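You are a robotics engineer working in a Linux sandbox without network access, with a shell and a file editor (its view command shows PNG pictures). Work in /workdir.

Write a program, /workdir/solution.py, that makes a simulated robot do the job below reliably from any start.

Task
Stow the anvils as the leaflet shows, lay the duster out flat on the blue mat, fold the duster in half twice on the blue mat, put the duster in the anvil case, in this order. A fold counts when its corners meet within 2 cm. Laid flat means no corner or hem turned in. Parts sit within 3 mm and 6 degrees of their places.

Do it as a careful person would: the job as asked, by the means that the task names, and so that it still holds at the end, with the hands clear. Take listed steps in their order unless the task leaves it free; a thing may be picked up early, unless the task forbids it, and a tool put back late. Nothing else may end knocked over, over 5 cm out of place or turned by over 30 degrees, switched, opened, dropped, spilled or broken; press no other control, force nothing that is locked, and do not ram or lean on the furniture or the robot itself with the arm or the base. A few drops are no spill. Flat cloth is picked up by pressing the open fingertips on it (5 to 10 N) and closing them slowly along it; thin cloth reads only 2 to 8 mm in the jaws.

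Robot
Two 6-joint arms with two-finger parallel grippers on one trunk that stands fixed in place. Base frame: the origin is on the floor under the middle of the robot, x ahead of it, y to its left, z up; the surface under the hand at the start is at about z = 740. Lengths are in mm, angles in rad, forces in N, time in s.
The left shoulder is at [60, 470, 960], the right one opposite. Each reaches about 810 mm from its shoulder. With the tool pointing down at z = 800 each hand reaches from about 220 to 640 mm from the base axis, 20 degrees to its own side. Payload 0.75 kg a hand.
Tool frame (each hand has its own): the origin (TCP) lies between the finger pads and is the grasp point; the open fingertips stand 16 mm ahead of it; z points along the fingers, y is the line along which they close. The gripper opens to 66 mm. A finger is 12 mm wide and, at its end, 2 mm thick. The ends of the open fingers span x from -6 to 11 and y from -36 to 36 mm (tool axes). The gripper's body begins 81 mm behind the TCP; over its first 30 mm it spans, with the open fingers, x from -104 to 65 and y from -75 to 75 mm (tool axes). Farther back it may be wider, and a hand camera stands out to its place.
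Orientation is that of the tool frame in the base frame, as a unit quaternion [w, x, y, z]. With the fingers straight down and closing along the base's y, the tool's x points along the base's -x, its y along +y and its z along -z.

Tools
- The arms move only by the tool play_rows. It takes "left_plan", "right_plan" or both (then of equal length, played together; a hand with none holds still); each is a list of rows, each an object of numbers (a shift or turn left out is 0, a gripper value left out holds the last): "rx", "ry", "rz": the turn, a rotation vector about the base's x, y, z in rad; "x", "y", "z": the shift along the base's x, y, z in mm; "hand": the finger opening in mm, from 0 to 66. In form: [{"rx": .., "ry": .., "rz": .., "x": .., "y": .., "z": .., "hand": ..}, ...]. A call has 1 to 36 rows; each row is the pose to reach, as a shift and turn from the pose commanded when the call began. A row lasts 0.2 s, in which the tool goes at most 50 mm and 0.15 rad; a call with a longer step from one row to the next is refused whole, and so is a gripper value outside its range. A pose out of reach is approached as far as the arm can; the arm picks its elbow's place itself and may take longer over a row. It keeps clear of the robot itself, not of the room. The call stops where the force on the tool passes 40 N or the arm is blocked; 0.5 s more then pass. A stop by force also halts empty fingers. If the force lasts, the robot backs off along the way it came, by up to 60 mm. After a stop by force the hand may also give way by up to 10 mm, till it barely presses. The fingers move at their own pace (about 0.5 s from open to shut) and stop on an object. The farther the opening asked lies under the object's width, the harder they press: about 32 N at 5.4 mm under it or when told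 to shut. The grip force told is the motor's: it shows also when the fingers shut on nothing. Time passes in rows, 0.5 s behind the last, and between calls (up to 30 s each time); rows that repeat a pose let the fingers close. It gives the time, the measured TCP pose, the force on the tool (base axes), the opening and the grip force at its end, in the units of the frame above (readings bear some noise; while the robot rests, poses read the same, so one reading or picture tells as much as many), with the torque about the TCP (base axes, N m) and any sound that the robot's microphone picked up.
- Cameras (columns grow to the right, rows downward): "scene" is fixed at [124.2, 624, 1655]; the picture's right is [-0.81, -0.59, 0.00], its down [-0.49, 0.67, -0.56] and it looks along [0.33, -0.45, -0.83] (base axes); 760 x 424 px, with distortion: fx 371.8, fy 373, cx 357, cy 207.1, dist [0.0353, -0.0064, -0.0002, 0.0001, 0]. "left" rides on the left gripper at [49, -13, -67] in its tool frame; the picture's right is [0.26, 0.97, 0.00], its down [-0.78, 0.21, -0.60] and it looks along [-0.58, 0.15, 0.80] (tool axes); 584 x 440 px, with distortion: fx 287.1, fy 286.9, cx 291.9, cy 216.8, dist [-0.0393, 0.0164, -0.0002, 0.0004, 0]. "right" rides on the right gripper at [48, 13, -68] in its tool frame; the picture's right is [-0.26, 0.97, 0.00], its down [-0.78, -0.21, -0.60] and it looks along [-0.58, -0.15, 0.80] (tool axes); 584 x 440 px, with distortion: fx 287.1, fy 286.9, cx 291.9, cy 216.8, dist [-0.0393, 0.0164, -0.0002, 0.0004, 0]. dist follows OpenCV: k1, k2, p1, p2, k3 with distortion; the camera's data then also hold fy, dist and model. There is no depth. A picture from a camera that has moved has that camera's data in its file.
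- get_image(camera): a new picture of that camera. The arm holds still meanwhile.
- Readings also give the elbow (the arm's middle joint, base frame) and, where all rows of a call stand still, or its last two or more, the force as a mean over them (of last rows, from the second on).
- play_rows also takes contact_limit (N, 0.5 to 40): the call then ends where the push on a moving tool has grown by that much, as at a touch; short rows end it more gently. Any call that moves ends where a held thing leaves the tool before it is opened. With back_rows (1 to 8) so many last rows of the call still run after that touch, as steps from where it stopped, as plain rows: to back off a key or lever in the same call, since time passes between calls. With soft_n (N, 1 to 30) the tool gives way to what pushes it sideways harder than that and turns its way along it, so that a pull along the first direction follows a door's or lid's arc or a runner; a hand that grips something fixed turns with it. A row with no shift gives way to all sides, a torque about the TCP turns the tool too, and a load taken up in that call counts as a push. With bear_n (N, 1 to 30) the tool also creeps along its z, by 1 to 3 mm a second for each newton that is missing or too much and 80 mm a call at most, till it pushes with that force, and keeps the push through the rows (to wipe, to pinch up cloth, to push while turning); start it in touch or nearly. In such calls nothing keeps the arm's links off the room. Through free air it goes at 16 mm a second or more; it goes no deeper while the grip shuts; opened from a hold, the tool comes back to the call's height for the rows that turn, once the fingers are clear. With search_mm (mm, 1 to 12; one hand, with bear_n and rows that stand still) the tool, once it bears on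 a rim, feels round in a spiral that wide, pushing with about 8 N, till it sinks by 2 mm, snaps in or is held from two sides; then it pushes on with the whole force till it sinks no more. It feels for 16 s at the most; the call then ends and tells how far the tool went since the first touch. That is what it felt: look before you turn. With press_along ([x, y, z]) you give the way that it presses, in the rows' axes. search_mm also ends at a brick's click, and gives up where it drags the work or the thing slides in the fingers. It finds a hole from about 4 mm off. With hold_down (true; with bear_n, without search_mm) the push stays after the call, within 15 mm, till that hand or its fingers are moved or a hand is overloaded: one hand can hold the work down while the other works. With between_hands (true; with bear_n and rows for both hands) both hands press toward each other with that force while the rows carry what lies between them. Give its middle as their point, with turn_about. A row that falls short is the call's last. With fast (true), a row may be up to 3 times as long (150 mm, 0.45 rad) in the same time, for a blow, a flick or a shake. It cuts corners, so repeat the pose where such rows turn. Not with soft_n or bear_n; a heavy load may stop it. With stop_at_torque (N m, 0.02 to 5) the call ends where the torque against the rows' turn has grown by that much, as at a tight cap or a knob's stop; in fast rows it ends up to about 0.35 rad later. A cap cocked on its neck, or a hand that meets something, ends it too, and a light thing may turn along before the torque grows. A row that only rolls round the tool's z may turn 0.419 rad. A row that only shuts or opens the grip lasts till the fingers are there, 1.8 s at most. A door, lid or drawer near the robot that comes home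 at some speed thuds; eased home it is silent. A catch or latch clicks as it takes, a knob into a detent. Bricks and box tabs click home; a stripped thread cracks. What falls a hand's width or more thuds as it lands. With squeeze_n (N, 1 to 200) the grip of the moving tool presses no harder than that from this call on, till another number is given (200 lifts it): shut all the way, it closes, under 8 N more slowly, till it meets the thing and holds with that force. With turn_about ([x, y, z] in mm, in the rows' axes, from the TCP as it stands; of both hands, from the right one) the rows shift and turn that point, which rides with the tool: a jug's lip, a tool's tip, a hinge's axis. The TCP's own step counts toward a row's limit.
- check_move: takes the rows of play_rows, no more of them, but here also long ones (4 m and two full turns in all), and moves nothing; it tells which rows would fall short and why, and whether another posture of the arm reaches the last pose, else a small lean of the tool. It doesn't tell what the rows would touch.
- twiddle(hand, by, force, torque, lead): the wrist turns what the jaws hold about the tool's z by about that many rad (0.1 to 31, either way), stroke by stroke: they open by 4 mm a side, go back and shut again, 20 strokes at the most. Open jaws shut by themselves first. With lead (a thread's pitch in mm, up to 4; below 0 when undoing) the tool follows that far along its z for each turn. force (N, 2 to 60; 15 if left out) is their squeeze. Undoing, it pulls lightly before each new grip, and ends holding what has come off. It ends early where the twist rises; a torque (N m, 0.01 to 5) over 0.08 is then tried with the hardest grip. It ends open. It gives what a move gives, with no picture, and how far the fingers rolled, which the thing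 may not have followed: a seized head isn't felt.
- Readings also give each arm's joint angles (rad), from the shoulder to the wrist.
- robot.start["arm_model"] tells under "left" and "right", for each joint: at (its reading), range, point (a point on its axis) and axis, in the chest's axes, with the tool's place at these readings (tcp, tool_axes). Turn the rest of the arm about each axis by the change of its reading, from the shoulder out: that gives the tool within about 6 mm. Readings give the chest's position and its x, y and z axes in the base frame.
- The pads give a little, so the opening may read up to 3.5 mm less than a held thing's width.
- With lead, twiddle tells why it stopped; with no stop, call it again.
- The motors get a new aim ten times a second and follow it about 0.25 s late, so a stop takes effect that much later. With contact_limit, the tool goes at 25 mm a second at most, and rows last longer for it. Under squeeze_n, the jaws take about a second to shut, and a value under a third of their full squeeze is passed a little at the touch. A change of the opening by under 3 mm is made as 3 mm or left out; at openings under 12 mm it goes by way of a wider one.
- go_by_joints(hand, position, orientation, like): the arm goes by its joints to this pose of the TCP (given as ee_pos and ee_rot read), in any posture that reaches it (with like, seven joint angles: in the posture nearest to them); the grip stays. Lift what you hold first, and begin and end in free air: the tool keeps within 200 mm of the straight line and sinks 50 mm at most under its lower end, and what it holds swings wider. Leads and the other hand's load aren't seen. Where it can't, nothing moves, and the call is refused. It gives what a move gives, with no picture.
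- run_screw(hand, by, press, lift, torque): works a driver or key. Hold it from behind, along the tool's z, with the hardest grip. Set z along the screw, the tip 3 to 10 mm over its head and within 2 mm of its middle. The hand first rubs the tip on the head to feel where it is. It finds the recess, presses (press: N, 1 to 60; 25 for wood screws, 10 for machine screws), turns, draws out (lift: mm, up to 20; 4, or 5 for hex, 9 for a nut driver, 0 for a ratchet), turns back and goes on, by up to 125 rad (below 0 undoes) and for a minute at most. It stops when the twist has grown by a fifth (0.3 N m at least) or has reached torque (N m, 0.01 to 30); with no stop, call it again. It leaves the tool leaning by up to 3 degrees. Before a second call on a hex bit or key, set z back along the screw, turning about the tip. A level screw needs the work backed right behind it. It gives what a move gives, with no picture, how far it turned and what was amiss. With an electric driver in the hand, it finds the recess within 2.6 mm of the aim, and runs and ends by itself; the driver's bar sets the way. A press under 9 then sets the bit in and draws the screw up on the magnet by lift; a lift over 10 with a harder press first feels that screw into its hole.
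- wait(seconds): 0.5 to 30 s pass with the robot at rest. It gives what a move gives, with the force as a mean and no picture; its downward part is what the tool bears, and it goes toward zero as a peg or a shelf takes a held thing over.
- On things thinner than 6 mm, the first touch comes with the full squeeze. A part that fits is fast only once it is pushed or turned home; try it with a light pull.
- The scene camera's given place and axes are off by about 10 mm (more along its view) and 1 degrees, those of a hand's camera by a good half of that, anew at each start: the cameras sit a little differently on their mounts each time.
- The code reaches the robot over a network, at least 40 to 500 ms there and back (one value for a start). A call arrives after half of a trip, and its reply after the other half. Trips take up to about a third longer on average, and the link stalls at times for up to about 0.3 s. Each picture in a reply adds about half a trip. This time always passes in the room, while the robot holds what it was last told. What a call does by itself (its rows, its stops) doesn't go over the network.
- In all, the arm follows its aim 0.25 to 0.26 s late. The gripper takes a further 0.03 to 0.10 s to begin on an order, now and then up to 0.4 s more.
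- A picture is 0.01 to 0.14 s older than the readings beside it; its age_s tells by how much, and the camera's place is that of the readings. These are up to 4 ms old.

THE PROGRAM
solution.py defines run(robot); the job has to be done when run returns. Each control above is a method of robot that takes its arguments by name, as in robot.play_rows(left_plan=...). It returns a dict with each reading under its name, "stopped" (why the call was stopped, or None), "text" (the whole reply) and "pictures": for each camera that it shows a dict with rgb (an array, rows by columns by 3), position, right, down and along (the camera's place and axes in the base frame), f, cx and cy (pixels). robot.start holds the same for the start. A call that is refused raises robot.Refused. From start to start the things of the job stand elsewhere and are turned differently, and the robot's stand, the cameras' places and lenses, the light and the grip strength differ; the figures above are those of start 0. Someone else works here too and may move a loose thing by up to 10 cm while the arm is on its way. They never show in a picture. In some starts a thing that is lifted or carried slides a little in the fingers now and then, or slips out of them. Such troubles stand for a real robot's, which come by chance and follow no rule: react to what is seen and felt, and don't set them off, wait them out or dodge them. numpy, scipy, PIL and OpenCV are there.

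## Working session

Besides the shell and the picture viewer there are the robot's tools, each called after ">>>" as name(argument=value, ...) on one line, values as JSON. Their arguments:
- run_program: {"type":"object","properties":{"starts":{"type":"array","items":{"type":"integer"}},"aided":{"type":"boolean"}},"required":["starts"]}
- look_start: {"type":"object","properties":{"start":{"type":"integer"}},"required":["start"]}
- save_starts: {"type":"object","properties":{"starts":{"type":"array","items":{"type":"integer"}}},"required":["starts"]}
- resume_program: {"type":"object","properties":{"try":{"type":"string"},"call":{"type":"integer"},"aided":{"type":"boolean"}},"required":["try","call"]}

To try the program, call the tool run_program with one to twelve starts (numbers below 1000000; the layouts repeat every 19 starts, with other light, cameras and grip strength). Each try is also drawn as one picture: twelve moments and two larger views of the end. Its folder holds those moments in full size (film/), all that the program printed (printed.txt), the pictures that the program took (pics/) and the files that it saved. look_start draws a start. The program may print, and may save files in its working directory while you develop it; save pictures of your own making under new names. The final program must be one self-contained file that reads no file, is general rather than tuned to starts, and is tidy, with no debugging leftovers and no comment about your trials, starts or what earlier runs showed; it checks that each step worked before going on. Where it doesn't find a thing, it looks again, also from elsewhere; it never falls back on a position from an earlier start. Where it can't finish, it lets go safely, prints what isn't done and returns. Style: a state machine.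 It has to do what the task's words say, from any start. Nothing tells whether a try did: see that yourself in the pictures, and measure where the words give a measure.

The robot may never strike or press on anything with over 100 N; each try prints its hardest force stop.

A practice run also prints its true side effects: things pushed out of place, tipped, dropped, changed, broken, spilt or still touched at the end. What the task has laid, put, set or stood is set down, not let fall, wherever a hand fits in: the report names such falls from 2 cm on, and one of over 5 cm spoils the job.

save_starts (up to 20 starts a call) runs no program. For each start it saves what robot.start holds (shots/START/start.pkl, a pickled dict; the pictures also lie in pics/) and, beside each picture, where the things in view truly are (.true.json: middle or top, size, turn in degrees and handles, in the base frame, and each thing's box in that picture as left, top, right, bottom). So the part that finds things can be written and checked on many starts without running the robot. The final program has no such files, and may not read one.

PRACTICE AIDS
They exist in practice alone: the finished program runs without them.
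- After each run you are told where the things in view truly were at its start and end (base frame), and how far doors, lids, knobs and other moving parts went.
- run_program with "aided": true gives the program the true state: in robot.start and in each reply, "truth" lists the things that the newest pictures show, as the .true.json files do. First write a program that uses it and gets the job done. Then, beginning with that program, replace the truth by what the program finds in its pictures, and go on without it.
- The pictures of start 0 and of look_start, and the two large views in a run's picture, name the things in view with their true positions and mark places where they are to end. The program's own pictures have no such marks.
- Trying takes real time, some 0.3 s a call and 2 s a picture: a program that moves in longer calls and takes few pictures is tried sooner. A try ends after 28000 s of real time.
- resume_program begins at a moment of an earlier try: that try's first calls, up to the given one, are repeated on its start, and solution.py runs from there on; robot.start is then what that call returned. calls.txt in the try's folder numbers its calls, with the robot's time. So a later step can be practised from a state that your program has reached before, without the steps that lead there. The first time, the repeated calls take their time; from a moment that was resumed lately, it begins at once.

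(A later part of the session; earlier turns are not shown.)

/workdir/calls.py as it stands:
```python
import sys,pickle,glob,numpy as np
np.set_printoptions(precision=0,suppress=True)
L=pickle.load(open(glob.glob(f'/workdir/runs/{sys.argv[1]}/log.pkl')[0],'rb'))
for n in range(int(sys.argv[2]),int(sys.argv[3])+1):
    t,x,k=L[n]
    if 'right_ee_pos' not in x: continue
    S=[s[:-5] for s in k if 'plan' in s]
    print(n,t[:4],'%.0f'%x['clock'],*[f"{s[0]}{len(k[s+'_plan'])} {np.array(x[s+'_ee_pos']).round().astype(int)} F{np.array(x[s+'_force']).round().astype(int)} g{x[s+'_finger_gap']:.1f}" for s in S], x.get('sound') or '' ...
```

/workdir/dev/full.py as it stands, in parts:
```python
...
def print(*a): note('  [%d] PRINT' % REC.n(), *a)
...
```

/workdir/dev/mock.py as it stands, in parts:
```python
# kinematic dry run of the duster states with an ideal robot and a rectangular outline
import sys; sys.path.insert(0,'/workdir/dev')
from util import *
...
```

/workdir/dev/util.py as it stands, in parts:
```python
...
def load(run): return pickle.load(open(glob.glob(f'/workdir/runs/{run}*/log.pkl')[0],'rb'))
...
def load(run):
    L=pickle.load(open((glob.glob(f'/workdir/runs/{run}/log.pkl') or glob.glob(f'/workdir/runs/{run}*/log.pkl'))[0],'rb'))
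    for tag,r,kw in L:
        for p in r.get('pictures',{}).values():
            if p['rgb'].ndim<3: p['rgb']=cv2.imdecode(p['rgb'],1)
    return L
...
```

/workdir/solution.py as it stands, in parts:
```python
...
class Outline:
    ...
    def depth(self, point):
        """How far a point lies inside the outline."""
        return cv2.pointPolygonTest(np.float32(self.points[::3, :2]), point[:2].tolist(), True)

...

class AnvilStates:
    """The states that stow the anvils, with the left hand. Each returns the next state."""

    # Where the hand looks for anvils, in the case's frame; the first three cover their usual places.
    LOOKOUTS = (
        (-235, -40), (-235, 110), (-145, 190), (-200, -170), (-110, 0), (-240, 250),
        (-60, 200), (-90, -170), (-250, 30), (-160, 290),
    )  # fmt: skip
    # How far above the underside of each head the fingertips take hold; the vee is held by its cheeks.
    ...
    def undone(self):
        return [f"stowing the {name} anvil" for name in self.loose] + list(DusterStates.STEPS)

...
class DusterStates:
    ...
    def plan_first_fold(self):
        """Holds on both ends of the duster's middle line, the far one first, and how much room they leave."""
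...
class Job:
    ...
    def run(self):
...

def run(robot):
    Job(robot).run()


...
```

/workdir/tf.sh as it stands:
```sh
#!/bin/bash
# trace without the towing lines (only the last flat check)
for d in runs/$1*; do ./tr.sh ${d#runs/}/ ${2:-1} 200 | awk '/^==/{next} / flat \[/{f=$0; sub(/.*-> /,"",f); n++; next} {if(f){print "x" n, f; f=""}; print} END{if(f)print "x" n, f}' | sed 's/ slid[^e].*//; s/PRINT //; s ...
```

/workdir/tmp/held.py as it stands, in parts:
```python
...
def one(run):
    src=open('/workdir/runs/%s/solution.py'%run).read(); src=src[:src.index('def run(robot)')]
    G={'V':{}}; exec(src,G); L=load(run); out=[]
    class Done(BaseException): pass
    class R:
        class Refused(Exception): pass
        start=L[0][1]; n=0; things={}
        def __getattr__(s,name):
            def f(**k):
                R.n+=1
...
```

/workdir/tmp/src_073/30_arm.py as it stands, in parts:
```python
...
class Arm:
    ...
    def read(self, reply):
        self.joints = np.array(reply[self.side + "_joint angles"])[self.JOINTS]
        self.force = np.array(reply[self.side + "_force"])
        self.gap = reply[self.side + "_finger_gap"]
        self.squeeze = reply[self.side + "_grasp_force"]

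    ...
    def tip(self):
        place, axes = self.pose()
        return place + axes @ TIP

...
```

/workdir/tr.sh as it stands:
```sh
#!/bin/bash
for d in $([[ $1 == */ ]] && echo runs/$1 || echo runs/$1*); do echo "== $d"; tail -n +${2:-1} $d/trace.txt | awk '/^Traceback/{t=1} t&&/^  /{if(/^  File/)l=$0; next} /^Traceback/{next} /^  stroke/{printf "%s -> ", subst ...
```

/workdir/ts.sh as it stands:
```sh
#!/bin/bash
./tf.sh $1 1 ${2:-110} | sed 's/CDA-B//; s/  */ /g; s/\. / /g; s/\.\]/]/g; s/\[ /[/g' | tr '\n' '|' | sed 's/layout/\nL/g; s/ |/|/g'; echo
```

>>> run_program(starts=[190,193,197,200,202,206,196,204,219,221,225,209], aided=true)

```text
start 190: the program ran to its end; ended at 291 s after 166 calls; force stops 0; side effects: none; picture: runs/074_start190/film.png
truly, at the start (base frame, mm): flat anvil middle [344.0, 333.0, 760.0], turned -102.0 degrees; vee anvil middle [315.0, 491.0, 763.0], turned 25.0 degrees; ball anvil middle [454.0, 552.0, 765.0], turned -93.0 degrees; spot anvil middle [284.0, 243.0, 767.0], turned -85.0 degrees; duster middle [484.0, -240.0, 741.0], its own corners [[300.0, -336.0, 741.0], [569.0, -420.0, 742.0], [658.0, -151.0, 743.0], [390.0, -67.0, 743.0]], 100% lying open; blue mat top [485.0, 25.0, 742.0], turned -90.0 degrees; anvil case top [488.0, 345.0, 748.0], turned -90.0 degrees; anvil case middle [525.0, 345.0, 760.0], turned -90.0 degrees
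truly, at the end (base frame, mm): flat anvil middle [344.0, 333.0, 760.0], turned -102.0 degrees; vee anvil middle [315.0, 491.0, 763.0], turned 25.0 degrees; ball anvil middle [454.0, 552.0, 765.0], turned -93.0 degrees; spot anvil middle [284.0, 243.0, 767.0], turned -85.0 degrees; duster middle [475.0, 327.0, 754.0], its own corners [[547.0, 253.0, 753.0], [520.0, 258.0, 749.0], [524.0, 256.0, 750.0], [521.0, 250.0, 753.0]], 27% lying open; blue mat top [485.0, 25.0, 742.0], turned -90.0 degrees; anvil case top [488.0, 345.0, 748.0], turned -90.0 degrees; anvil case middle [525.0, 345.0, 760.0], turned -90.0 degrees

start 193: the program ran to its end; ended at 346 s after 181 calls; force stops 0; side effects: none; picture: runs/074_start193/film.png
truly, at the start (base frame, mm): flat anvil middle [303.0, 350.0, 760.0], turned -96.0 degrees; vee anvil middle [337.0, 555.0, 763.0], turned -157.0 degrees; ball anvil middle [510.0, 568.0, 765.0], turned 74.0 degrees; spot anvil middle [321.0, 433.0, 767.0], turned -15.0 degrees; duster middle [546.0, -207.0, 741.0], its own corners [[472.0, -396.0, 723.0], [729.0, -286.0, 742.0], [618.0, -25.0, 743.0], [361.0, -139.0, 741.0]], 100% lying open; blue mat top [485.0, 75.0, 742.0], turned -90.0 degrees; anvil case top [488.0, 395.0, 748.0], turned -90.0 degrees; anvil case middle [525.0, 395.0, 760.0], turned -90.0 degrees
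truly, at the end (base frame, mm): flat anvil middle [303.0, 350.0, 760.0], turned -96.0 degrees; vee anvil middle [337.0, 555.0, 763.0], turned -157.0 degrees; ball anvil middle [510.0, 568.0, 765.0], turned 74.0 degrees; spot anvil middle [321.0, 433.0, 767.0], turned -15.0 degrees; duster middle [489.0, 375.0, 754.0], its own corners [[546.0, 307.0, 768.0], [543.0, 317.0, 749.0], [553.0, 309.0, 749.0], [562.0, 307.0, 749.0]], 27% lying open; blue mat top [485.0, 75.0, 742.0], turned -90.0 degrees; anvil case top [488.0, 395.0, 748.0], turned -90.0 degrees; anvil case middle [525.0, 395.0, 760.0], turned -90.0 degrees

start 197: the program ran to its end; ended at 387 s after 188 calls; force stops 0; side effects: none; picture: runs/074_start197/film.png
truly, at the start (base frame, mm): flat anvil middle [291.0, 264.0, 760.0], turned -109.0 degrees; vee anvil middle [445.0, 455.0, 763.0], turned -130.0 degrees; ball anvil middle [340.0, 328.0, 765.0], turned 49.0 degrees; spot anvil middle [307.0, 194.0, 767.0], turned -101.0 degrees; duster middle [468.0, -336.0, 740.0], its own corners [[348.0, -487.0, 708.0], [625.0, -459.0, 742.0], [584.0, -179.0, 743.0], [306.0, -224.0, 743.0]], 100% lying open; blue mat top [485.0, -25.0, 742.0], turned -90.0 degrees; anvil case top [488.0, 295.0, 748.0], turned -90.0 degrees; anvil case middle [525.0, 295.0, 760.0], turned -90.0 degrees
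truly, at the end (base frame, mm): flat anvil middle [291.0, 264.0, 760.0], turned -109.0 degrees; vee anvil middle [445.0, 455.0, 763.0], turned -130.0 degrees; ball anvil middle [340.0, 328.0, 765.0], turned 49.0 degrees; spot anvil middle [307.0, 194.0, 767.0], turned -101.0 degrees; duster middle [479.0, 255.0, 756.0], its own corners [[533.0, 215.0, 794.0], [525.0, 202.0, 749.0], [526.0, 201.0, 751.0], [523.0, 200.0, 750.0]], 23% lying open; blue mat top [485.0, -25.0, 742.0], turned -90.0 degrees; anvil case top [488.0, 295.0, 748.0], turned -90.0 degrees; anvil case middle [525.0, 295.0, 760.0], turned -90.0 degrees

start 200: the program ran to its end; ended at 268 s after 149 calls; force stops 0; side effects: none; picture: runs/074_start200/film.png
truly, at the start (base frame, mm): flat anvil middle [314.0, 291.0, 760.0], turned 90.0 degrees; vee anvil middle [487.0, 513.0, 763.0], turned -97.0 degrees; ball anvil middle [331.0, 349.0, 765.0], turned -163.0 degrees; spot anvil middle [402.0, 444.0, 767.0], turned 95.0 degrees; duster middle [520.0, -275.0, 741.0], its own corners [[395.0, -440.0, 741.0], [674.0, -402.0, 742.0], [641.0, -121.0, 743.0], [362.0, -158.0, 743.0]], 100% lying open; blue mat top [485.0, -25.0, 742.0], turned -90.0 degrees; anvil case top [488.0, 295.0, 748.0], turned -90.0 degrees; anvil case middle [525.0, 295.0, 760.0], turned -90.0 degrees
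truly, at the end (base frame, mm): flat anvil middle [314.0, 291.0, 760.0], turned 90.0 degrees; vee anvil middle [487.0, 513.0, 763.0], turned -97.0 degrees; ball anvil middle [331.0, 349.0, 765.0], turned -163.0 degrees; spot anvil middle [402.0, 444.0, 767.0], turned 95.0 degrees; duster middle [507.0, 285.0, 762.0], its own corners [[580.0, 243.0, 760.0], [580.0, 262.0, 752.0], [580.0, 257.0, 758.0], [576.0, 257.0, 757.0]], 21% lying open; blue mat top [485.0, -25.0, 742.0], turned -90.0 degrees; anvil case top [488.0, 295.0, 748.0], turned -90.0 degrees; anvil case middle [525.0, 295.0, 760.0], turned -90.0 degrees

start 202: the program ran to its end; ended at 302 s after 162 calls; force stops 0; side effects: none; picture: runs/074_start202/film.png
truly, at the start (base frame, mm): flat anvil middle [311.0, 203.0, 760.0], turned -113.0 degrees; vee anvil middle [361.0, 377.0, 763.0], turned -47.0 degrees; ball anvil middle [484.0, 415.0, 765.0], turned 87.0 degrees; spot anvil middle [315.0, 99.0, 767.0], turned -71.0 degrees; duster middle [481.0, -409.0, 741.0], its own corners [[334.0, -554.0, 741.0], [616.0, -556.0, 742.0], [623.0, -273.0, 743.0], [341.0, -270.0, 743.0]], 100% lying open; blue mat top [485.0, -125.0, 742.0], turned -90.0 degrees; anvil case top [488.0, 195.0, 748.0], turned -90.0 degrees; anvil case middle [525.0, 195.0, 760.0], turned -90.0 degrees
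truly, at the end (base frame, mm): flat anvil middle [311.0, 203.0, 760.0], turned -113.0 degrees; vee anvil middle [361.0, 377.0, 763.0], turned -47.0 degrees; ball anvil middle [484.0, 415.0, 765.0], turned 87.0 degrees; spot anvil middle [315.0, 99.0, 767.0], turned -71.0 degrees; duster middle [490.0, 178.0, 753.0], its own corners [[565.0, 124.0, 759.0], [555.0, 123.0, 749.0], [557.0, 112.0, 750.0], [547.0, 101.0, 750.0]], 27% lying open; blue mat top [485.0, -125.0, 742.0], turned -90.0 degrees; anvil case top [488.0, 195.0, 748.0], turned -90.0 degrees; anvil case middle [525.0, 195.0, 760.0], turned -90.0 degrees

start 206: the program ran to its end; ended at 306 s after 172 calls; force stops 0; side effects: none; picture: runs/074_start206/film.png
truly, at the start (base frame, mm): flat anvil middle [348.0, 309.0, 760.0], turned -92.0 degrees; vee anvil middle [470.0, 465.0, 763.0], turned -107.0 degrees; ball anvil middle [310.0, 400.0, 765.0], turned -49.0 degrees; spot anvil middle [354.0, 219.0, 767.0], turned -111.0 degrees; duster middle [484.0, -308.0, 741.0], its own corners [[316.0, -428.0, 741.0], [594.0, -475.0, 741.0], [645.0, -196.0, 743.0], [368.0, -149.0, 743.0]], 100% lying open; blue mat top [485.0, -25.0, 742.0], turned -90.0 degrees; anvil case top [488.0, 295.0, 748.0], turned -90.0 degrees; anvil case middle [525.0, 295.0, 760.0], turned -90.0 degrees
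truly, at the end (base frame, mm): flat anvil middle [348.0, 309.0, 760.0], turned -92.0 degrees; vee anvil middle [470.0, 465.0, 763.0], turned -107.0 degrees; ball anvil middle [310.0, 400.0, 765.0], turned -49.0 degrees; spot anvil middle [354.0, 219.0, 767.0], turned -111.0 degrees; duster middle [511.0, 288.0, 759.0], its own corners [[580.0, 227.0, 750.0], [580.0, 260.0, 749.0], [580.0, 256.0, 749.0], [576.0, 237.0, 749.0]], 23% lying open; blue mat top [485.0, -25.0, 742.0], turned -90.0 degrees; anvil case top [488.0, 295.0, 748.0], turned -90.0 degrees; anvil case middle [525.0, 295.0, 760.0], turned -90.0 degrees

start 196: the program ran to its end; ended at 324 s after 168 calls; force stops 0; side effects: none; picture: runs/074_start196/film.png
truly, at the start (base frame, mm): flat anvil middle [343.0, 164.0, 760.0], turned -93.0 degrees; vee anvil middle [349.0, 400.0, 763.0], turned 170.0 degrees; ball anvil middle [328.0, 241.0, 765.0], turned -102.0 degrees; spot anvil middle [299.0, 110.0, 767.0], turned -85.0 degrees; duster middle [524.0, -404.0, 741.0], its own corners [[336.0, -491.0, 741.0], [600.0, -587.0, 734.0], [702.0, -324.0, 741.0], [439.0, -227.0, 743.0]], 100% lying open; blue mat top [485.0, -125.0, 742.0], turned -90.0 degrees; anvil case top [488.0, 195.0, 748.0], turned -90.0 degrees; anvil case middle [525.0, 195.0, 760.0], turned -90.0 degrees
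truly, at the end (base frame, mm): flat anvil middle [343.0, 164.0, 760.0], turned -93.0 degrees; vee anvil middle [349.0, 400.0, 763.0], turned 170.0 degrees; ball anvil middle [328.0, 241.0, 765.0], turned -102.0 degrees; spot anvil middle [299.0, 110.0, 767.0], turned -85.0 degrees; duster middle [483.0, 170.0, 755.0], its own corners [[563.0, 125.0, 759.0], [545.0, 112.0, 749.0], [550.0, 109.0, 751.0], [543.0, 102.0, 754.0]], 27% lying open; blue mat top [485.0, -125.0, 742.0], turned -90.0 degrees; anvil case top [488.0, 195.0, 748.0], turned -90.0 degrees; anvil case middle [525.0, 195.0, 760.0], turned -90.0 degrees

start 204: the program ran to its end; ended at 354 s after 171 calls; force stops 0; side effects: none; picture: runs/074_start204/film.png
truly, at the start (base frame, mm): flat anvil middle [290.0, 165.0, 760.0], turned -98.0 degrees; vee anvil middle [392.0, 418.0, 763.0], turned 86.0 degrees; ball anvil middle [300.0, 245.0, 765.0], turned -101.0 degrees; spot anvil middle [346.0, 164.0, 767.0], turned -105.0 degrees; duster middle [553.0, -424.0, 740.0], its own corners [[365.0, -511.0, 741.0], [629.0, -587.0, 703.0], [732.0, -344.0, 741.0], [468.0, -247.0, 743.0]], 100% lying open; blue mat top [485.0, -125.0, 742.0], turned -90.0 degrees; anvil case top [488.0, 195.0, 748.0], turned -90.0 degrees; anvil case middle [525.0, 195.0, 760.0], turned -90.0 degrees
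truly, at the end (base frame, mm): flat anvil middle [290.0, 165.0, 760.0], turned -98.0 degrees; vee anvil middle [392.0, 418.0, 763.0], turned 86.0 degrees; ball anvil middle [300.0, 245.0, 765.0], turned -101.0 degrees; spot anvil middle [346.0, 164.0, 767.0], turned -105.0 degrees; duster middle [495.0, 167.0, 755.0], its own corners [[569.0, 115.0, 763.0], [552.0, 100.0, 749.0], [556.0, 100.0, 751.0], [556.0, 105.0, 763.0]], 25% lying open; blue mat top [485.0, -125.0, 742.0], turned -90.0 degrees; anvil case top [488.0, 195.0, 748.0], turned -90.0 degrees; anvil case middle [525.0, 195.0, 760.0], turned -90.0 degrees

start 219: the program ran to its end; ended at 286 s after 155 calls; force stops 0; side effects: none; picture: runs/074_start219/film.png
truly, at the start (base frame, mm): flat anvil middle [314.0, 291.0, 760.0], turned 90.0 degrees; vee anvil middle [487.0, 513.0, 763.0], turned -97.0 degrees; ball anvil middle [331.0, 349.0, 765.0], turned -163.0 degrees; spot anvil middle [402.0, 443.0, 767.0], turned 95.0 degrees; duster middle [520.0, -276.0, 741.0], its own corners [[395.0, -440.0, 741.0], [674.0, -403.0, 742.0], [641.0, -121.0, 743.0], [362.0, -158.0, 743.0]], 100% lying open; blue mat top [485.0, -25.0, 742.0], turned -90.0 degrees; anvil case top [488.0, 295.0, 748.0], turned -90.0 degrees; anvil case middle [525.0, 295.0, 760.0], turned -90.0 degrees
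truly, at the end (base frame, mm): vee anvil middle [487.0, 513.0, 763.0], turned -97.0 degrees; spot anvil middle [402.0, 443.0, 767.0], turned 95.0 degrees; duster middle [492.0, 265.0, 755.0], its own corners [[561.0, 200.0, 776.0], [553.0, 213.0, 749.0], [557.0, 211.0, 751.0], [553.0, 200.0, 759.0]], 25% lying open; blue mat top [485.0, -25.0, 742.0], turned -90.0 degrees; anvil case top [488.0, 295.0, 748.0], turned -90.0 degrees; anvil case middle [525.0, 295.0, 760.0], turned -90.0 degrees

start 221: the program ran to its end; ended at 362 s after 151 calls; force stops 0; side effects: none; picture: runs/074_start221/film.png
truly, at the start (base frame, mm): flat anvil middle [311.0, 203.0, 760.0], turned -113.0 degrees; vee anvil middle [361.0, 378.0, 763.0], turned -47.0 degrees; ball anvil middle [484.0, 416.0, 765.0], turned 87.0 degrees; spot anvil middle [315.0, 99.0, 767.0], turned -71.0 degrees; duster middle [481.0, -409.0, 741.0], its own corners [[334.0, -554.0, 741.0], [616.0, -556.0, 742.0], [623.0, -273.0, 743.0], [341.0, -270.0, 743.0]], 100% lying open; blue mat top [485.0, -125.0, 742.0], turned -90.0 degrees; anvil case top [488.0, 195.0, 748.0], turned -90.0 degrees; anvil case middle [525.0, 195.0, 760.0], turned -90.0 degrees
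truly, at the end (base frame, mm): flat anvil middle [311.0, 203.0, 760.0], turned -113.0 degrees; vee anvil middle [361.0, 378.0, 763.0], turned -47.0 degrees; ball anvil middle [484.0, 416.0, 765.0], turned 87.0 degrees; spot anvil middle [315.0, 99.0, 767.0], turned -71.0 degrees; duster middle [493.0, 172.0, 753.0], its own corners [[567.0, 110.0, 762.0], [560.0, 112.0, 749.0], [559.0, 104.0, 751.0], [550.0, 100.0, 754.0]], 27% lying open; blue mat top [485.0, -125.0, 742.0], turned -90.0 degrees; anvil case top [488.0, 195.0, 748.0], turned -90.0 degrees; anvil case middle [525.0, 195.0, 760.0], turned -90.0 degrees

start 225: the program ran to its end; ended at 297 s after 167 calls; force stops 0; side effects: none; picture: runs/074_start225/film.png
truly, at the start (base frame, mm): flat anvil middle [348.0, 309.0, 760.0], turned -92.0 degrees; vee anvil middle [470.0, 465.0, 763.0], turned -107.0 degrees; ball anvil middle [310.0, 400.0, 765.0], turned -49.0 degrees; spot anvil middle [354.0, 219.0, 767.0], turned -111.0 degrees; duster middle [484.0, -308.0, 741.0], its own corners [[316.0, -428.0, 741.0], [594.0, -475.0, 741.0], [645.0, -196.0, 743.0], [368.0, -149.0, 743.0]], 100% lying open; blue mat top [485.0, -25.0, 742.0], turned -90.0 degrees; anvil case top [488.0, 295.0, 748.0], turned -90.0 degrees; anvil case middle [525.0, 295.0, 760.0], turned -90.0 degrees
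truly, at the end (base frame, mm): flat anvil middle [348.0, 309.0, 760.0], turned -92.0 degrees; vee anvil middle [470.0, 465.0, 763.0], turned -107.0 degrees; ball anvil middle [310.0, 400.0, 765.0], turned -49.0 degrees; spot anvil middle [354.0, 219.0, 767.0], turned -111.0 degrees; duster middle [489.0, 273.0, 754.0], its own corners [[559.0, 220.0, 762.0], [551.0, 207.0, 749.0], [556.0, 211.0, 751.0], [544.0, 210.0, 753.0]], 25% lying open; blue mat top [485.0, -25.0, 742.0], turned -90.0 degrees; anvil case top [488.0, 295.0, 748.0], turned -90.0 degrees; anvil case middle [525.0, 295.0, 760.0], turned -90.0 degrees

start 209: the program ran to its end; ended at 252 s after 114 calls; force stops 0; side effects: none; picture: runs/074_start209/film.png
truly, at the start (base frame, mm): flat anvil middle [343.0, 333.0, 760.0], turned -102.0 degrees; vee anvil middle [315.0, 492.0, 763.0], turned 25.0 degrees; ball anvil middle [454.0, 553.0, 765.0], turned -93.0 degrees; spot anvil middle [284.0, 243.0, 767.0], turned -85.0 degrees; duster middle [484.0, -240.0, 741.0], its own corners [[300.0, -336.0, 741.0], [569.0, -420.0, 742.0], [658.0, -151.0, 743.0], [390.0, -67.0, 743.0]], 100% lying open; blue mat top [485.0, 25.0, 742.0], turned -90.0 degrees; anvil case top [488.0, 345.0, 748.0], turned -90.0 degrees; anvil case middle [525.0, 345.0, 760.0], turned -90.0 degrees
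truly, at the end (base frame, mm): flat anvil middle [343.0, 333.0, 760.0], turned -102.0 degrees; vee anvil middle [315.0, 492.0, 763.0], turned 25.0 degrees; ball anvil middle [454.0, 553.0, 765.0], turned -93.0 degrees; spot anvil middle [284.0, 243.0, 767.0], turned -85.0 degrees; duster middle [456.0, 73.0, 743.0], its own corners [[306.0, -67.0, 743.0], [586.0, -79.0, 744.0], [601.0, 205.0, 743.0], [320.0, 216.0, 743.0]], 100% lying open; blue mat top [485.0, 25.0, 742.0], turned -90.0 degrees; anvil case top [488.0, 345.0, 748.0], turned -90.0 degrees; anvil case middle [525.0, 345.0, 760.0], turned -90.0 degrees
```

```bash
cd /workdir; ./ts.sh 074 | sed 's/|x[0-9].* first /|first /; s/| \[[0-9]*\] CLOSE {[^}]*}//g; s/| hangs [^|]*//g' | cut -c1-800
```

```text
L 0 lanes=(0,22)|first 38.7 D-A [4 6] C-B [2 -5]| freed [1 -5 1] [12 -2 4] [-4 -10 19] MAX 23|119 second 19.1 [535 57] 1 [2 -4 1] [13 -3 3] [7 -13 5] t25 MAX 16| over [10 1]| pinched 7.3/21 [4 -4] [11 -1] [1 -12]| pinched 4.0/11 [5 1] [3 8] [32 -14]| freed [5 1 1] [3 8 5] [32 -14 3] MAX 36| freed [5 2 1] [3 10 5] [32 -7 3] MAX 34|163 stowed 19.4 [484 321] -7 [4 2 1] [1 8 4] [27 5 4] t33 MAX 28|
L 3 lanes=(0,22) wide=62|first 40.6 D-A [13 -26] C-B [11 -5]| freed [9 -7 0] [12 -15 1] [-7 2 19] MAX 31|132 second 19.3 [527 65] 2 [7 -8 1] [10 -16 1] [-1 -0 20] t24 MAX 27| over [8 -6]| pinched 3.6/4 [8 -8] [10 -17] [-9 -2]| pinched 3.8/4 [11 7] [21 5] [4 -12]| freed [11 6 1] [21 4 0] [4 -13 20] MAX 31| freed [10 7 1] [20 7 0] [2 11 18] MAX 26|176 stowed 20.0 [496 369] -4 [10 8 0] [19 10 0] [3 10 19] t28 MAX 25|
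L 6 lanes=(22,0)|first 38.8 D-A [5 0] C-B [3 -3]| freed [0 -7 2] [16 11 4] [-12 6 21] MAX 33|117 second 18.8 [522 -66] 0 [0 -7 2] [14 9 4] [5 6 9] t24 MAX 21| over [-1 -0]| pinched 7.9/33 [2 -4] [14 11] [-8 1]| pinched 2.9/33 [7 -2] [-0 7] [11 -25]| freed [7 -1 2] [-0 7 5] [11 -23 13] MAX 33| freed [7 -1 2] [-0 7 5] [14 -24 10] MAX 34|163 stowed 19.0 [492 164] -1 [5 3 2] [-2 10 5] [18 -13 10] t30 MAX 31|
L 7 lanes=(22,0)|first 38.7 D-A [4 4] C-B [3 -4]| freed [3 -4 1] [11 2 3] [-6 3 18] MAX 23|137 second 18.9 [534 -9] 1 [-2 -6 0] [9 -3 2] [6 -4 6] t23 MAX 12| over [11 1]| pinched 8.4/23 [2 -4] [12 2] [1 -4]| pinched 7.8/23 [1 -2] [-4 7] [9 -12]| freed [1 -2 1] [-4 7 3] [9 -12 17] MAX 27| freed [1 -1 1] [-3 5 3] [11 -12 19] MAX 27|183 stowed 16.8 [490 263] -25 [1 1 2] [-2 2 1] [8 -13 45] t50 MAX 48|
L 10 lanes=(22,0)|first 38.6 D-A [5 4] C-B [4 -9]| freed [2 -8 2] [14 7 4] [-4 8 18] MAX 23|114 second 18.3 [524 -4] 0 [2 -7 2] [9 4 4] [8 -3 8] t25 MAX 13| over [4 2]| pinched 8.3/25 [3 -7] [10 5] [-2 -9]| pinched 8.2/25 [4 -0] [-3 5] [14 -15]| freed [4 -0 2] [-3 5 5] [14 -14 14] MAX 27| [144] Hitch in smooth_in_tray: stopped in row 9 (left hand): the held thing left the tool; the commanded pose|144 let_go check_stowed| [148] Stopped: the duster has come unfolded Not done: putting the duster in the case.|148 let_go check_stowed|
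L 12 lanes=(0,22)|first 38.5 D-A [4 1] C-B [3 -3]| freed [-1 -7 1] [13 7 3] [-6 6 18] MAX 24|109 second 19.1 [529 -60] 0 [-1 -7 1] [13 6 3] [4 6 15] t22 MAX 20| over [1 1]| pinched 8.4/28 [12 -2] [26 12] [7 6]| freed [5 9 0] [-5 22 1] [8 -16 15] MAX 43| freed [3 10 1] [-6 22 2] [10 -9 10] MAX 36|159 stowed 19.9 [500 180] -1 [2 11 1] [-8 22 1] [10 -1 10] t27 MAX 31|
L 14 lanes=(22,0)|first 38.3 D-A [5 5] C-B [2 -2]| freed [2 -1 1] [5 5 10] [-16 -1 21] MAX 27|117 second 18.5 [519 -67] -2 [2 0 2] [5 6 4] [2 -1 14] t26 MAX 14| over [-2 2]| pinched 3.2/31 [-1 -3] [-9 1] [-18 -9]| pinched 3.4/31 [4 -5] [0 -14] [7 -27]| freed [4 -5 0] [1 -13 6] [8 -26 13] MAX 30| freed [4 -3 0] [3 -13 6] [11 -31 13] MAX 35|166 stowed 19.2 [497 167] -5 [4 0 2] [4 -5 14] [17 -15 14] t34 MAX 27|
L 16 lanes=(22,0)|first 38.7 D-A [12 1] C-B [10 6]| freed [9 -3 1] [18 7 0] [12 -1 13] MAX 19|123 second 18.6 [529 -8] 1 [5 -4 1] [15 4 1] [8 -6 14] t27 MAX 18| over [1 -1]| pinched 9.7/27 [8 -3] [11 10] [4 1]| pinched 9.2/26 [2 0] [-10 2] [-3 -3]| freed [2 0 2] [-10 1 3] [-3 -3 16] MAX 17| freed [2 1 2] [-8 2 3] [-3 1 17] MAX 17| [167] Hitch in smooth_in_tray: stopped in row 9 (left hand): the held thing left the tool; the commanded pose|167 let_go check_stowed|168 stowed 18.2 [526 283] -4 [-0 4 0] [-4 23 0] [-0 33 1] t48 MAX 33|
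L 0 lanes=(22,0)|first fold,the second fold,putting t|112 let_go check_flat|
L 10 lanes=(22,0) wide=62|first 38.6 D-A [2 4] C-B [1 -5]| freed [1 -5 2] [1 -0 18] [-13 -6 20] MAX 25|108 second 18.7 [521 -4] 0 [-0 -5 2] [9 -1 10] [2 -10 8] t22 MAX 13| over [2 3]| pinched 8.7/20 [4 -5] [11 1] [-2 -11]| pinched 8.7/20 [4 1] [-1 7] [12 -14]| freed [4 1 2] [-1 7 11] [12 -12 13] MAX 23| freed [4 2 2] [0 9 9] [12 6 17] MAX 22|150 stowed 18.7 [494 266] -1 [4 2 2] [0 13 10] [8 13 27] t34 MAX 31|
L 12 lanes=(0,22) wide=62|first 38.4 D-A [3 6] C-B [1 -3]| freed [1 -4 2] [12 7 7] [-13 -2 20] MAX 30|101 second 18.5 [531 -62] -1 [1 -3 2] [9 7 5] [-1 -5 6] t25 MAX 16| over [-0 2]| pinched 9.6/26 [1 -3] [8 8] [-15 -14]| pinched 4.1/10 [3 -5] [-4 0] [10 -25]| freed [3 -5 2] [-4 0 6] [11 -22 12] MAX 27| freed [3 -4 2] [-5 2 6] [11 -15 13] MAX 24|146 stowed 19.9 [501 180] -0 [-1 8 2] [-10 12 5] [7 2 13] t31 MAX 21|
L 16 lanes=(0,22) wide=62|first 38.5 D-A [4 3] C-B [4 -4]| freed [3 -5 2] [8 -1 9] [-19 -6 19] MAX 29|120 second 18.6 [533 -6] -0 [2 -5 2] [7 -3 4] [-3 -9 7] t19 MAX 12| over [7 -2]| pinched 3.8/5 [-1 -5] [-3 4] [-18 -7]| pinched 4.2/20 [4 -5] [-7 -9] [4 -27]| freed [4 -5 1] [-7 -9 5] [4 -27 15] MAX 31| freed [5 -3 2] [-7 -2 5] [8 -16 13] MAX 22|162 stowed 19.1 [497 274] -5 [5 -4 2] [-7 -3 4] [8 -13 13] t29 MAX 20|
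```

```bash
cd /workdir && ./tr.sh 074_start209/ 1 130 | tail -22; python - <<'E'
import sys,re,glob; sys.path.insert(0,'dev')
from util import *
from scipy.spatial.transform import Rotation as Ro
for d in sorted(glob.glob('runs/074*')):
    t=open(d+'/trace.txt').read(); m=re.search(r'(\d+) second_fold.*',t)
    if not m: continue
    L=load(d[5:]); n=int(m.group(1)); out=[]; x0=None
    for k in range(n+3,n+30):
        r=L[k][1]
        if r.get('pictures') or 'left_ee_pos' not in r: continue
        q=r['left_ee_rot']; A=Ro.from_quat([*q[1:],q[0]]).as_matrix(); g=r['left_finger_gap']; tip=np.array(r['left_ee_pos'])+16*A[:,2]
        if tip[2]>760:
            if out: break
            continue
        inner=tip+A[:,1]*np.sign(A[0,1])*g/2
        x0=inner[0] if x0 is None else x0
        out.append('%.0f:%.0f/%.0f'%(g,inner[0]-x0,r['left_force'][2]))
        if g<11: break
    a=float(re.findall(r'\[(.*?)\]',m.group(0))[3].split()[0]); b=float(re.findall(r'\[(.*?)\]',re.search(r'pinched.*',t).group(0))[2].split()[0])
    print(d[-3:],'loss %3.0f'%(b-a),*out)
E
python calls.py 074_start200 140 147 | cut -c1-150
```

```text
== runs/074_start209/
layout 0 lanes=(22,0)
9 flat [402 397] 77.3 [483 -248] -19 t0 
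r [-73 122] 60@78 -> 22 flat [401 394] 76.5 [475 -193] -26 t1 
l [-36 121] 140@65 -> 35 flat [397 395] 76.5 [510 -73] -34 t0 
l [-121 121] 100@140 -> 50 flat [398 398] 76.5 [473 1] -21 t0 
l [122 122] 40@69 -> 63 flat [399 391] 76.0 [501 26] -15 t3 
l [-122 121] 90@166 -> 75 flat [398 395] 76.3 [457 66] -3 t0 
 [82] PRINT Hitch in fold_once: the duster has moved
82 let_go check_flat
82 flat [398 396] 76.4 [457 66] -3 t0 
 [92] PRINT Hitch in fold_once: the duster has moved
92 let_go check_flat
92 flat [399 396] 76.3 [457 65] -3 t0 
 [102] PRINT Hitch in fold_once: the duster has moved
102 let_go check_flat
102 flat [398 395] 76.3 [457 66] -3 t0 
 [112] PRINT Hitch in fold_once: the duster has moved
 [112] PRINT Stopped: the duster has moved Not done: laying the duster flat,the first fold,the second fold,putting the duster in t
112 let_go check_flat
190 loss  -6 52:0/4 52:0/8 48:3/7 40:3/6 32:1/2 22:-1/1 16:-1/1 7:4/6
193 loss  -8 52:0/4 52:0/7 48:4/5 40:2/2 33:-1/2 24:4/-1 14:0/-1 5:-2/6
196 loss -13 52:0/6 48:3/7 40:1/1 32:1/-0 23:-0/-2 14:-2/-5 8:3/6
197 loss  -5 52:0/6 52:0/7 48:3/7 40:1/-2 32:-2/-0 22:-2/-1 14:-0/-3 8:0/7
200 loss -10 52:0/8 48:5/6 40:4/2 32:0/-5 24:1/-4 16:1/-0 8:3/5
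202 loss   3 52:0/4 52:1/4 52:1/4 52:1/7 48:-2/9 42:-2/16 32:-3/13 22:-2/-0 14:4/-0 8:15/4
204 loss -20 52:0/5 52:0/4 52:0/7 48:0/10 41:-2/9 32:3/5 23:-4/3 17:-3/4 4:-6/7
206 loss  -4 52:0/6 52:0/6 48:3/6 40:4/6 26:1/-4 23:5/-4 15:1/-0 10:3/7
219 loss  -4 52:0/5 52:1/8 49:5/5 41:1/4 32:-2/2 22:-0/0 16:2/-0 9:1/6
221 loss -14 52:0/5 52:1/4 52:1/6 52:1/8 48:-2/9 41:-3/11 33:-5/15 24:1/8 15:-1/8 10:5/11
225 loss -15 51:0/5 52:0/8 48:2/7 40:5/-1 31:1/-2 24:1/0 15:-4/1 4:-2/7
141 play 254 l8 [525 326 808] F[-8  1  3] g12.6 
142 play 256 l6 [524 329 770] F[-7  3 11] g12.4 
143 play 258 l8 [530 303 770] F[-10   5   8] g58.1 
144 play 261 l9 [530 278 769] F[ 1 -1  2] g13.1 
145 play 263 l6 [537 275 839] F[ 3 -1 -7] g12.8 
146 play 265 l8 [425 291 956] F[10 -5 -1] g65.6 
147 go_b 266 
```

```bash
cd /workdir && cat > tmp/mv.py <<'E'
import sys, pickle, glob; sys.path.insert(0,'/workdir/dev')
from util import *
from multiprocessing import Pool
from scipy.spatial.distance import cdist
def one(run):
    src=open('/workdir/runs/%s/solution.py'%run).read(); src=src[:src.index('def run(robot)')]
    G={'V':{}}; exec(src,G); L=load(run); out=[]
    class Done(BaseException): pass
    class R:
        class Refused(Exception): pass
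        start=L[0][1]; n=0; things={}
        def __getattr__(s,name):
            def f(**k):
                R.n+=1
                if R.n>=len(L): raise Done
                return L[R.n][1]
            return f
    G['AnvilStates'].find_anvil=lambda s:s.then
    D=G['DusterStates']; old=D.glance
    def new(s,arm,*a):
        o=old(s,arm,*a); h=s.plan_first_fold()[0]; p=h[arm][0]
        e=o.points[~o.hidden&(o.ranges<220)]; d=cdist(e,s.outline.points).min(axis=1)
        out.append(str((run,R.n,round(o.depth(p)),round(s.outline.depth(p)),len(e),np.percentile(d,[50,80,95]).round(1),G['length'](o.points[~o.hidden]-p).min().round())))
        raise Done
    D.glance=new
    try: G['Job'](R()).run()
    except Done: pass
    except Exception as x: out.append(run+repr(x))
    return out
for o in Pool(2).map(one,['074_start209','074_start190','074_start200','074_start202']): print('\n'.join(o))
E
OMP_NUM_THREADS=1 OPENBLAS_NUM_THREADS=1 timeout 80 python tmp/mv.py
```

```text
('074_start209', 82, 5, 21, 201, array([0.7, 0.8, 1.1]), np.float64(22.0))
('074_start190', 79, 9, 20, 216, array([0.8, 1.8, 1.8]), np.float64(21.0))
('074_start200', 76, 20, 19, 275, array([1.3, 1.4, 1.8]), np.float64(20.0))
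('074_start202', 68, 20, 20, 287, array([1.3, 2.2, 2.3]), np.float64(20.0))
```

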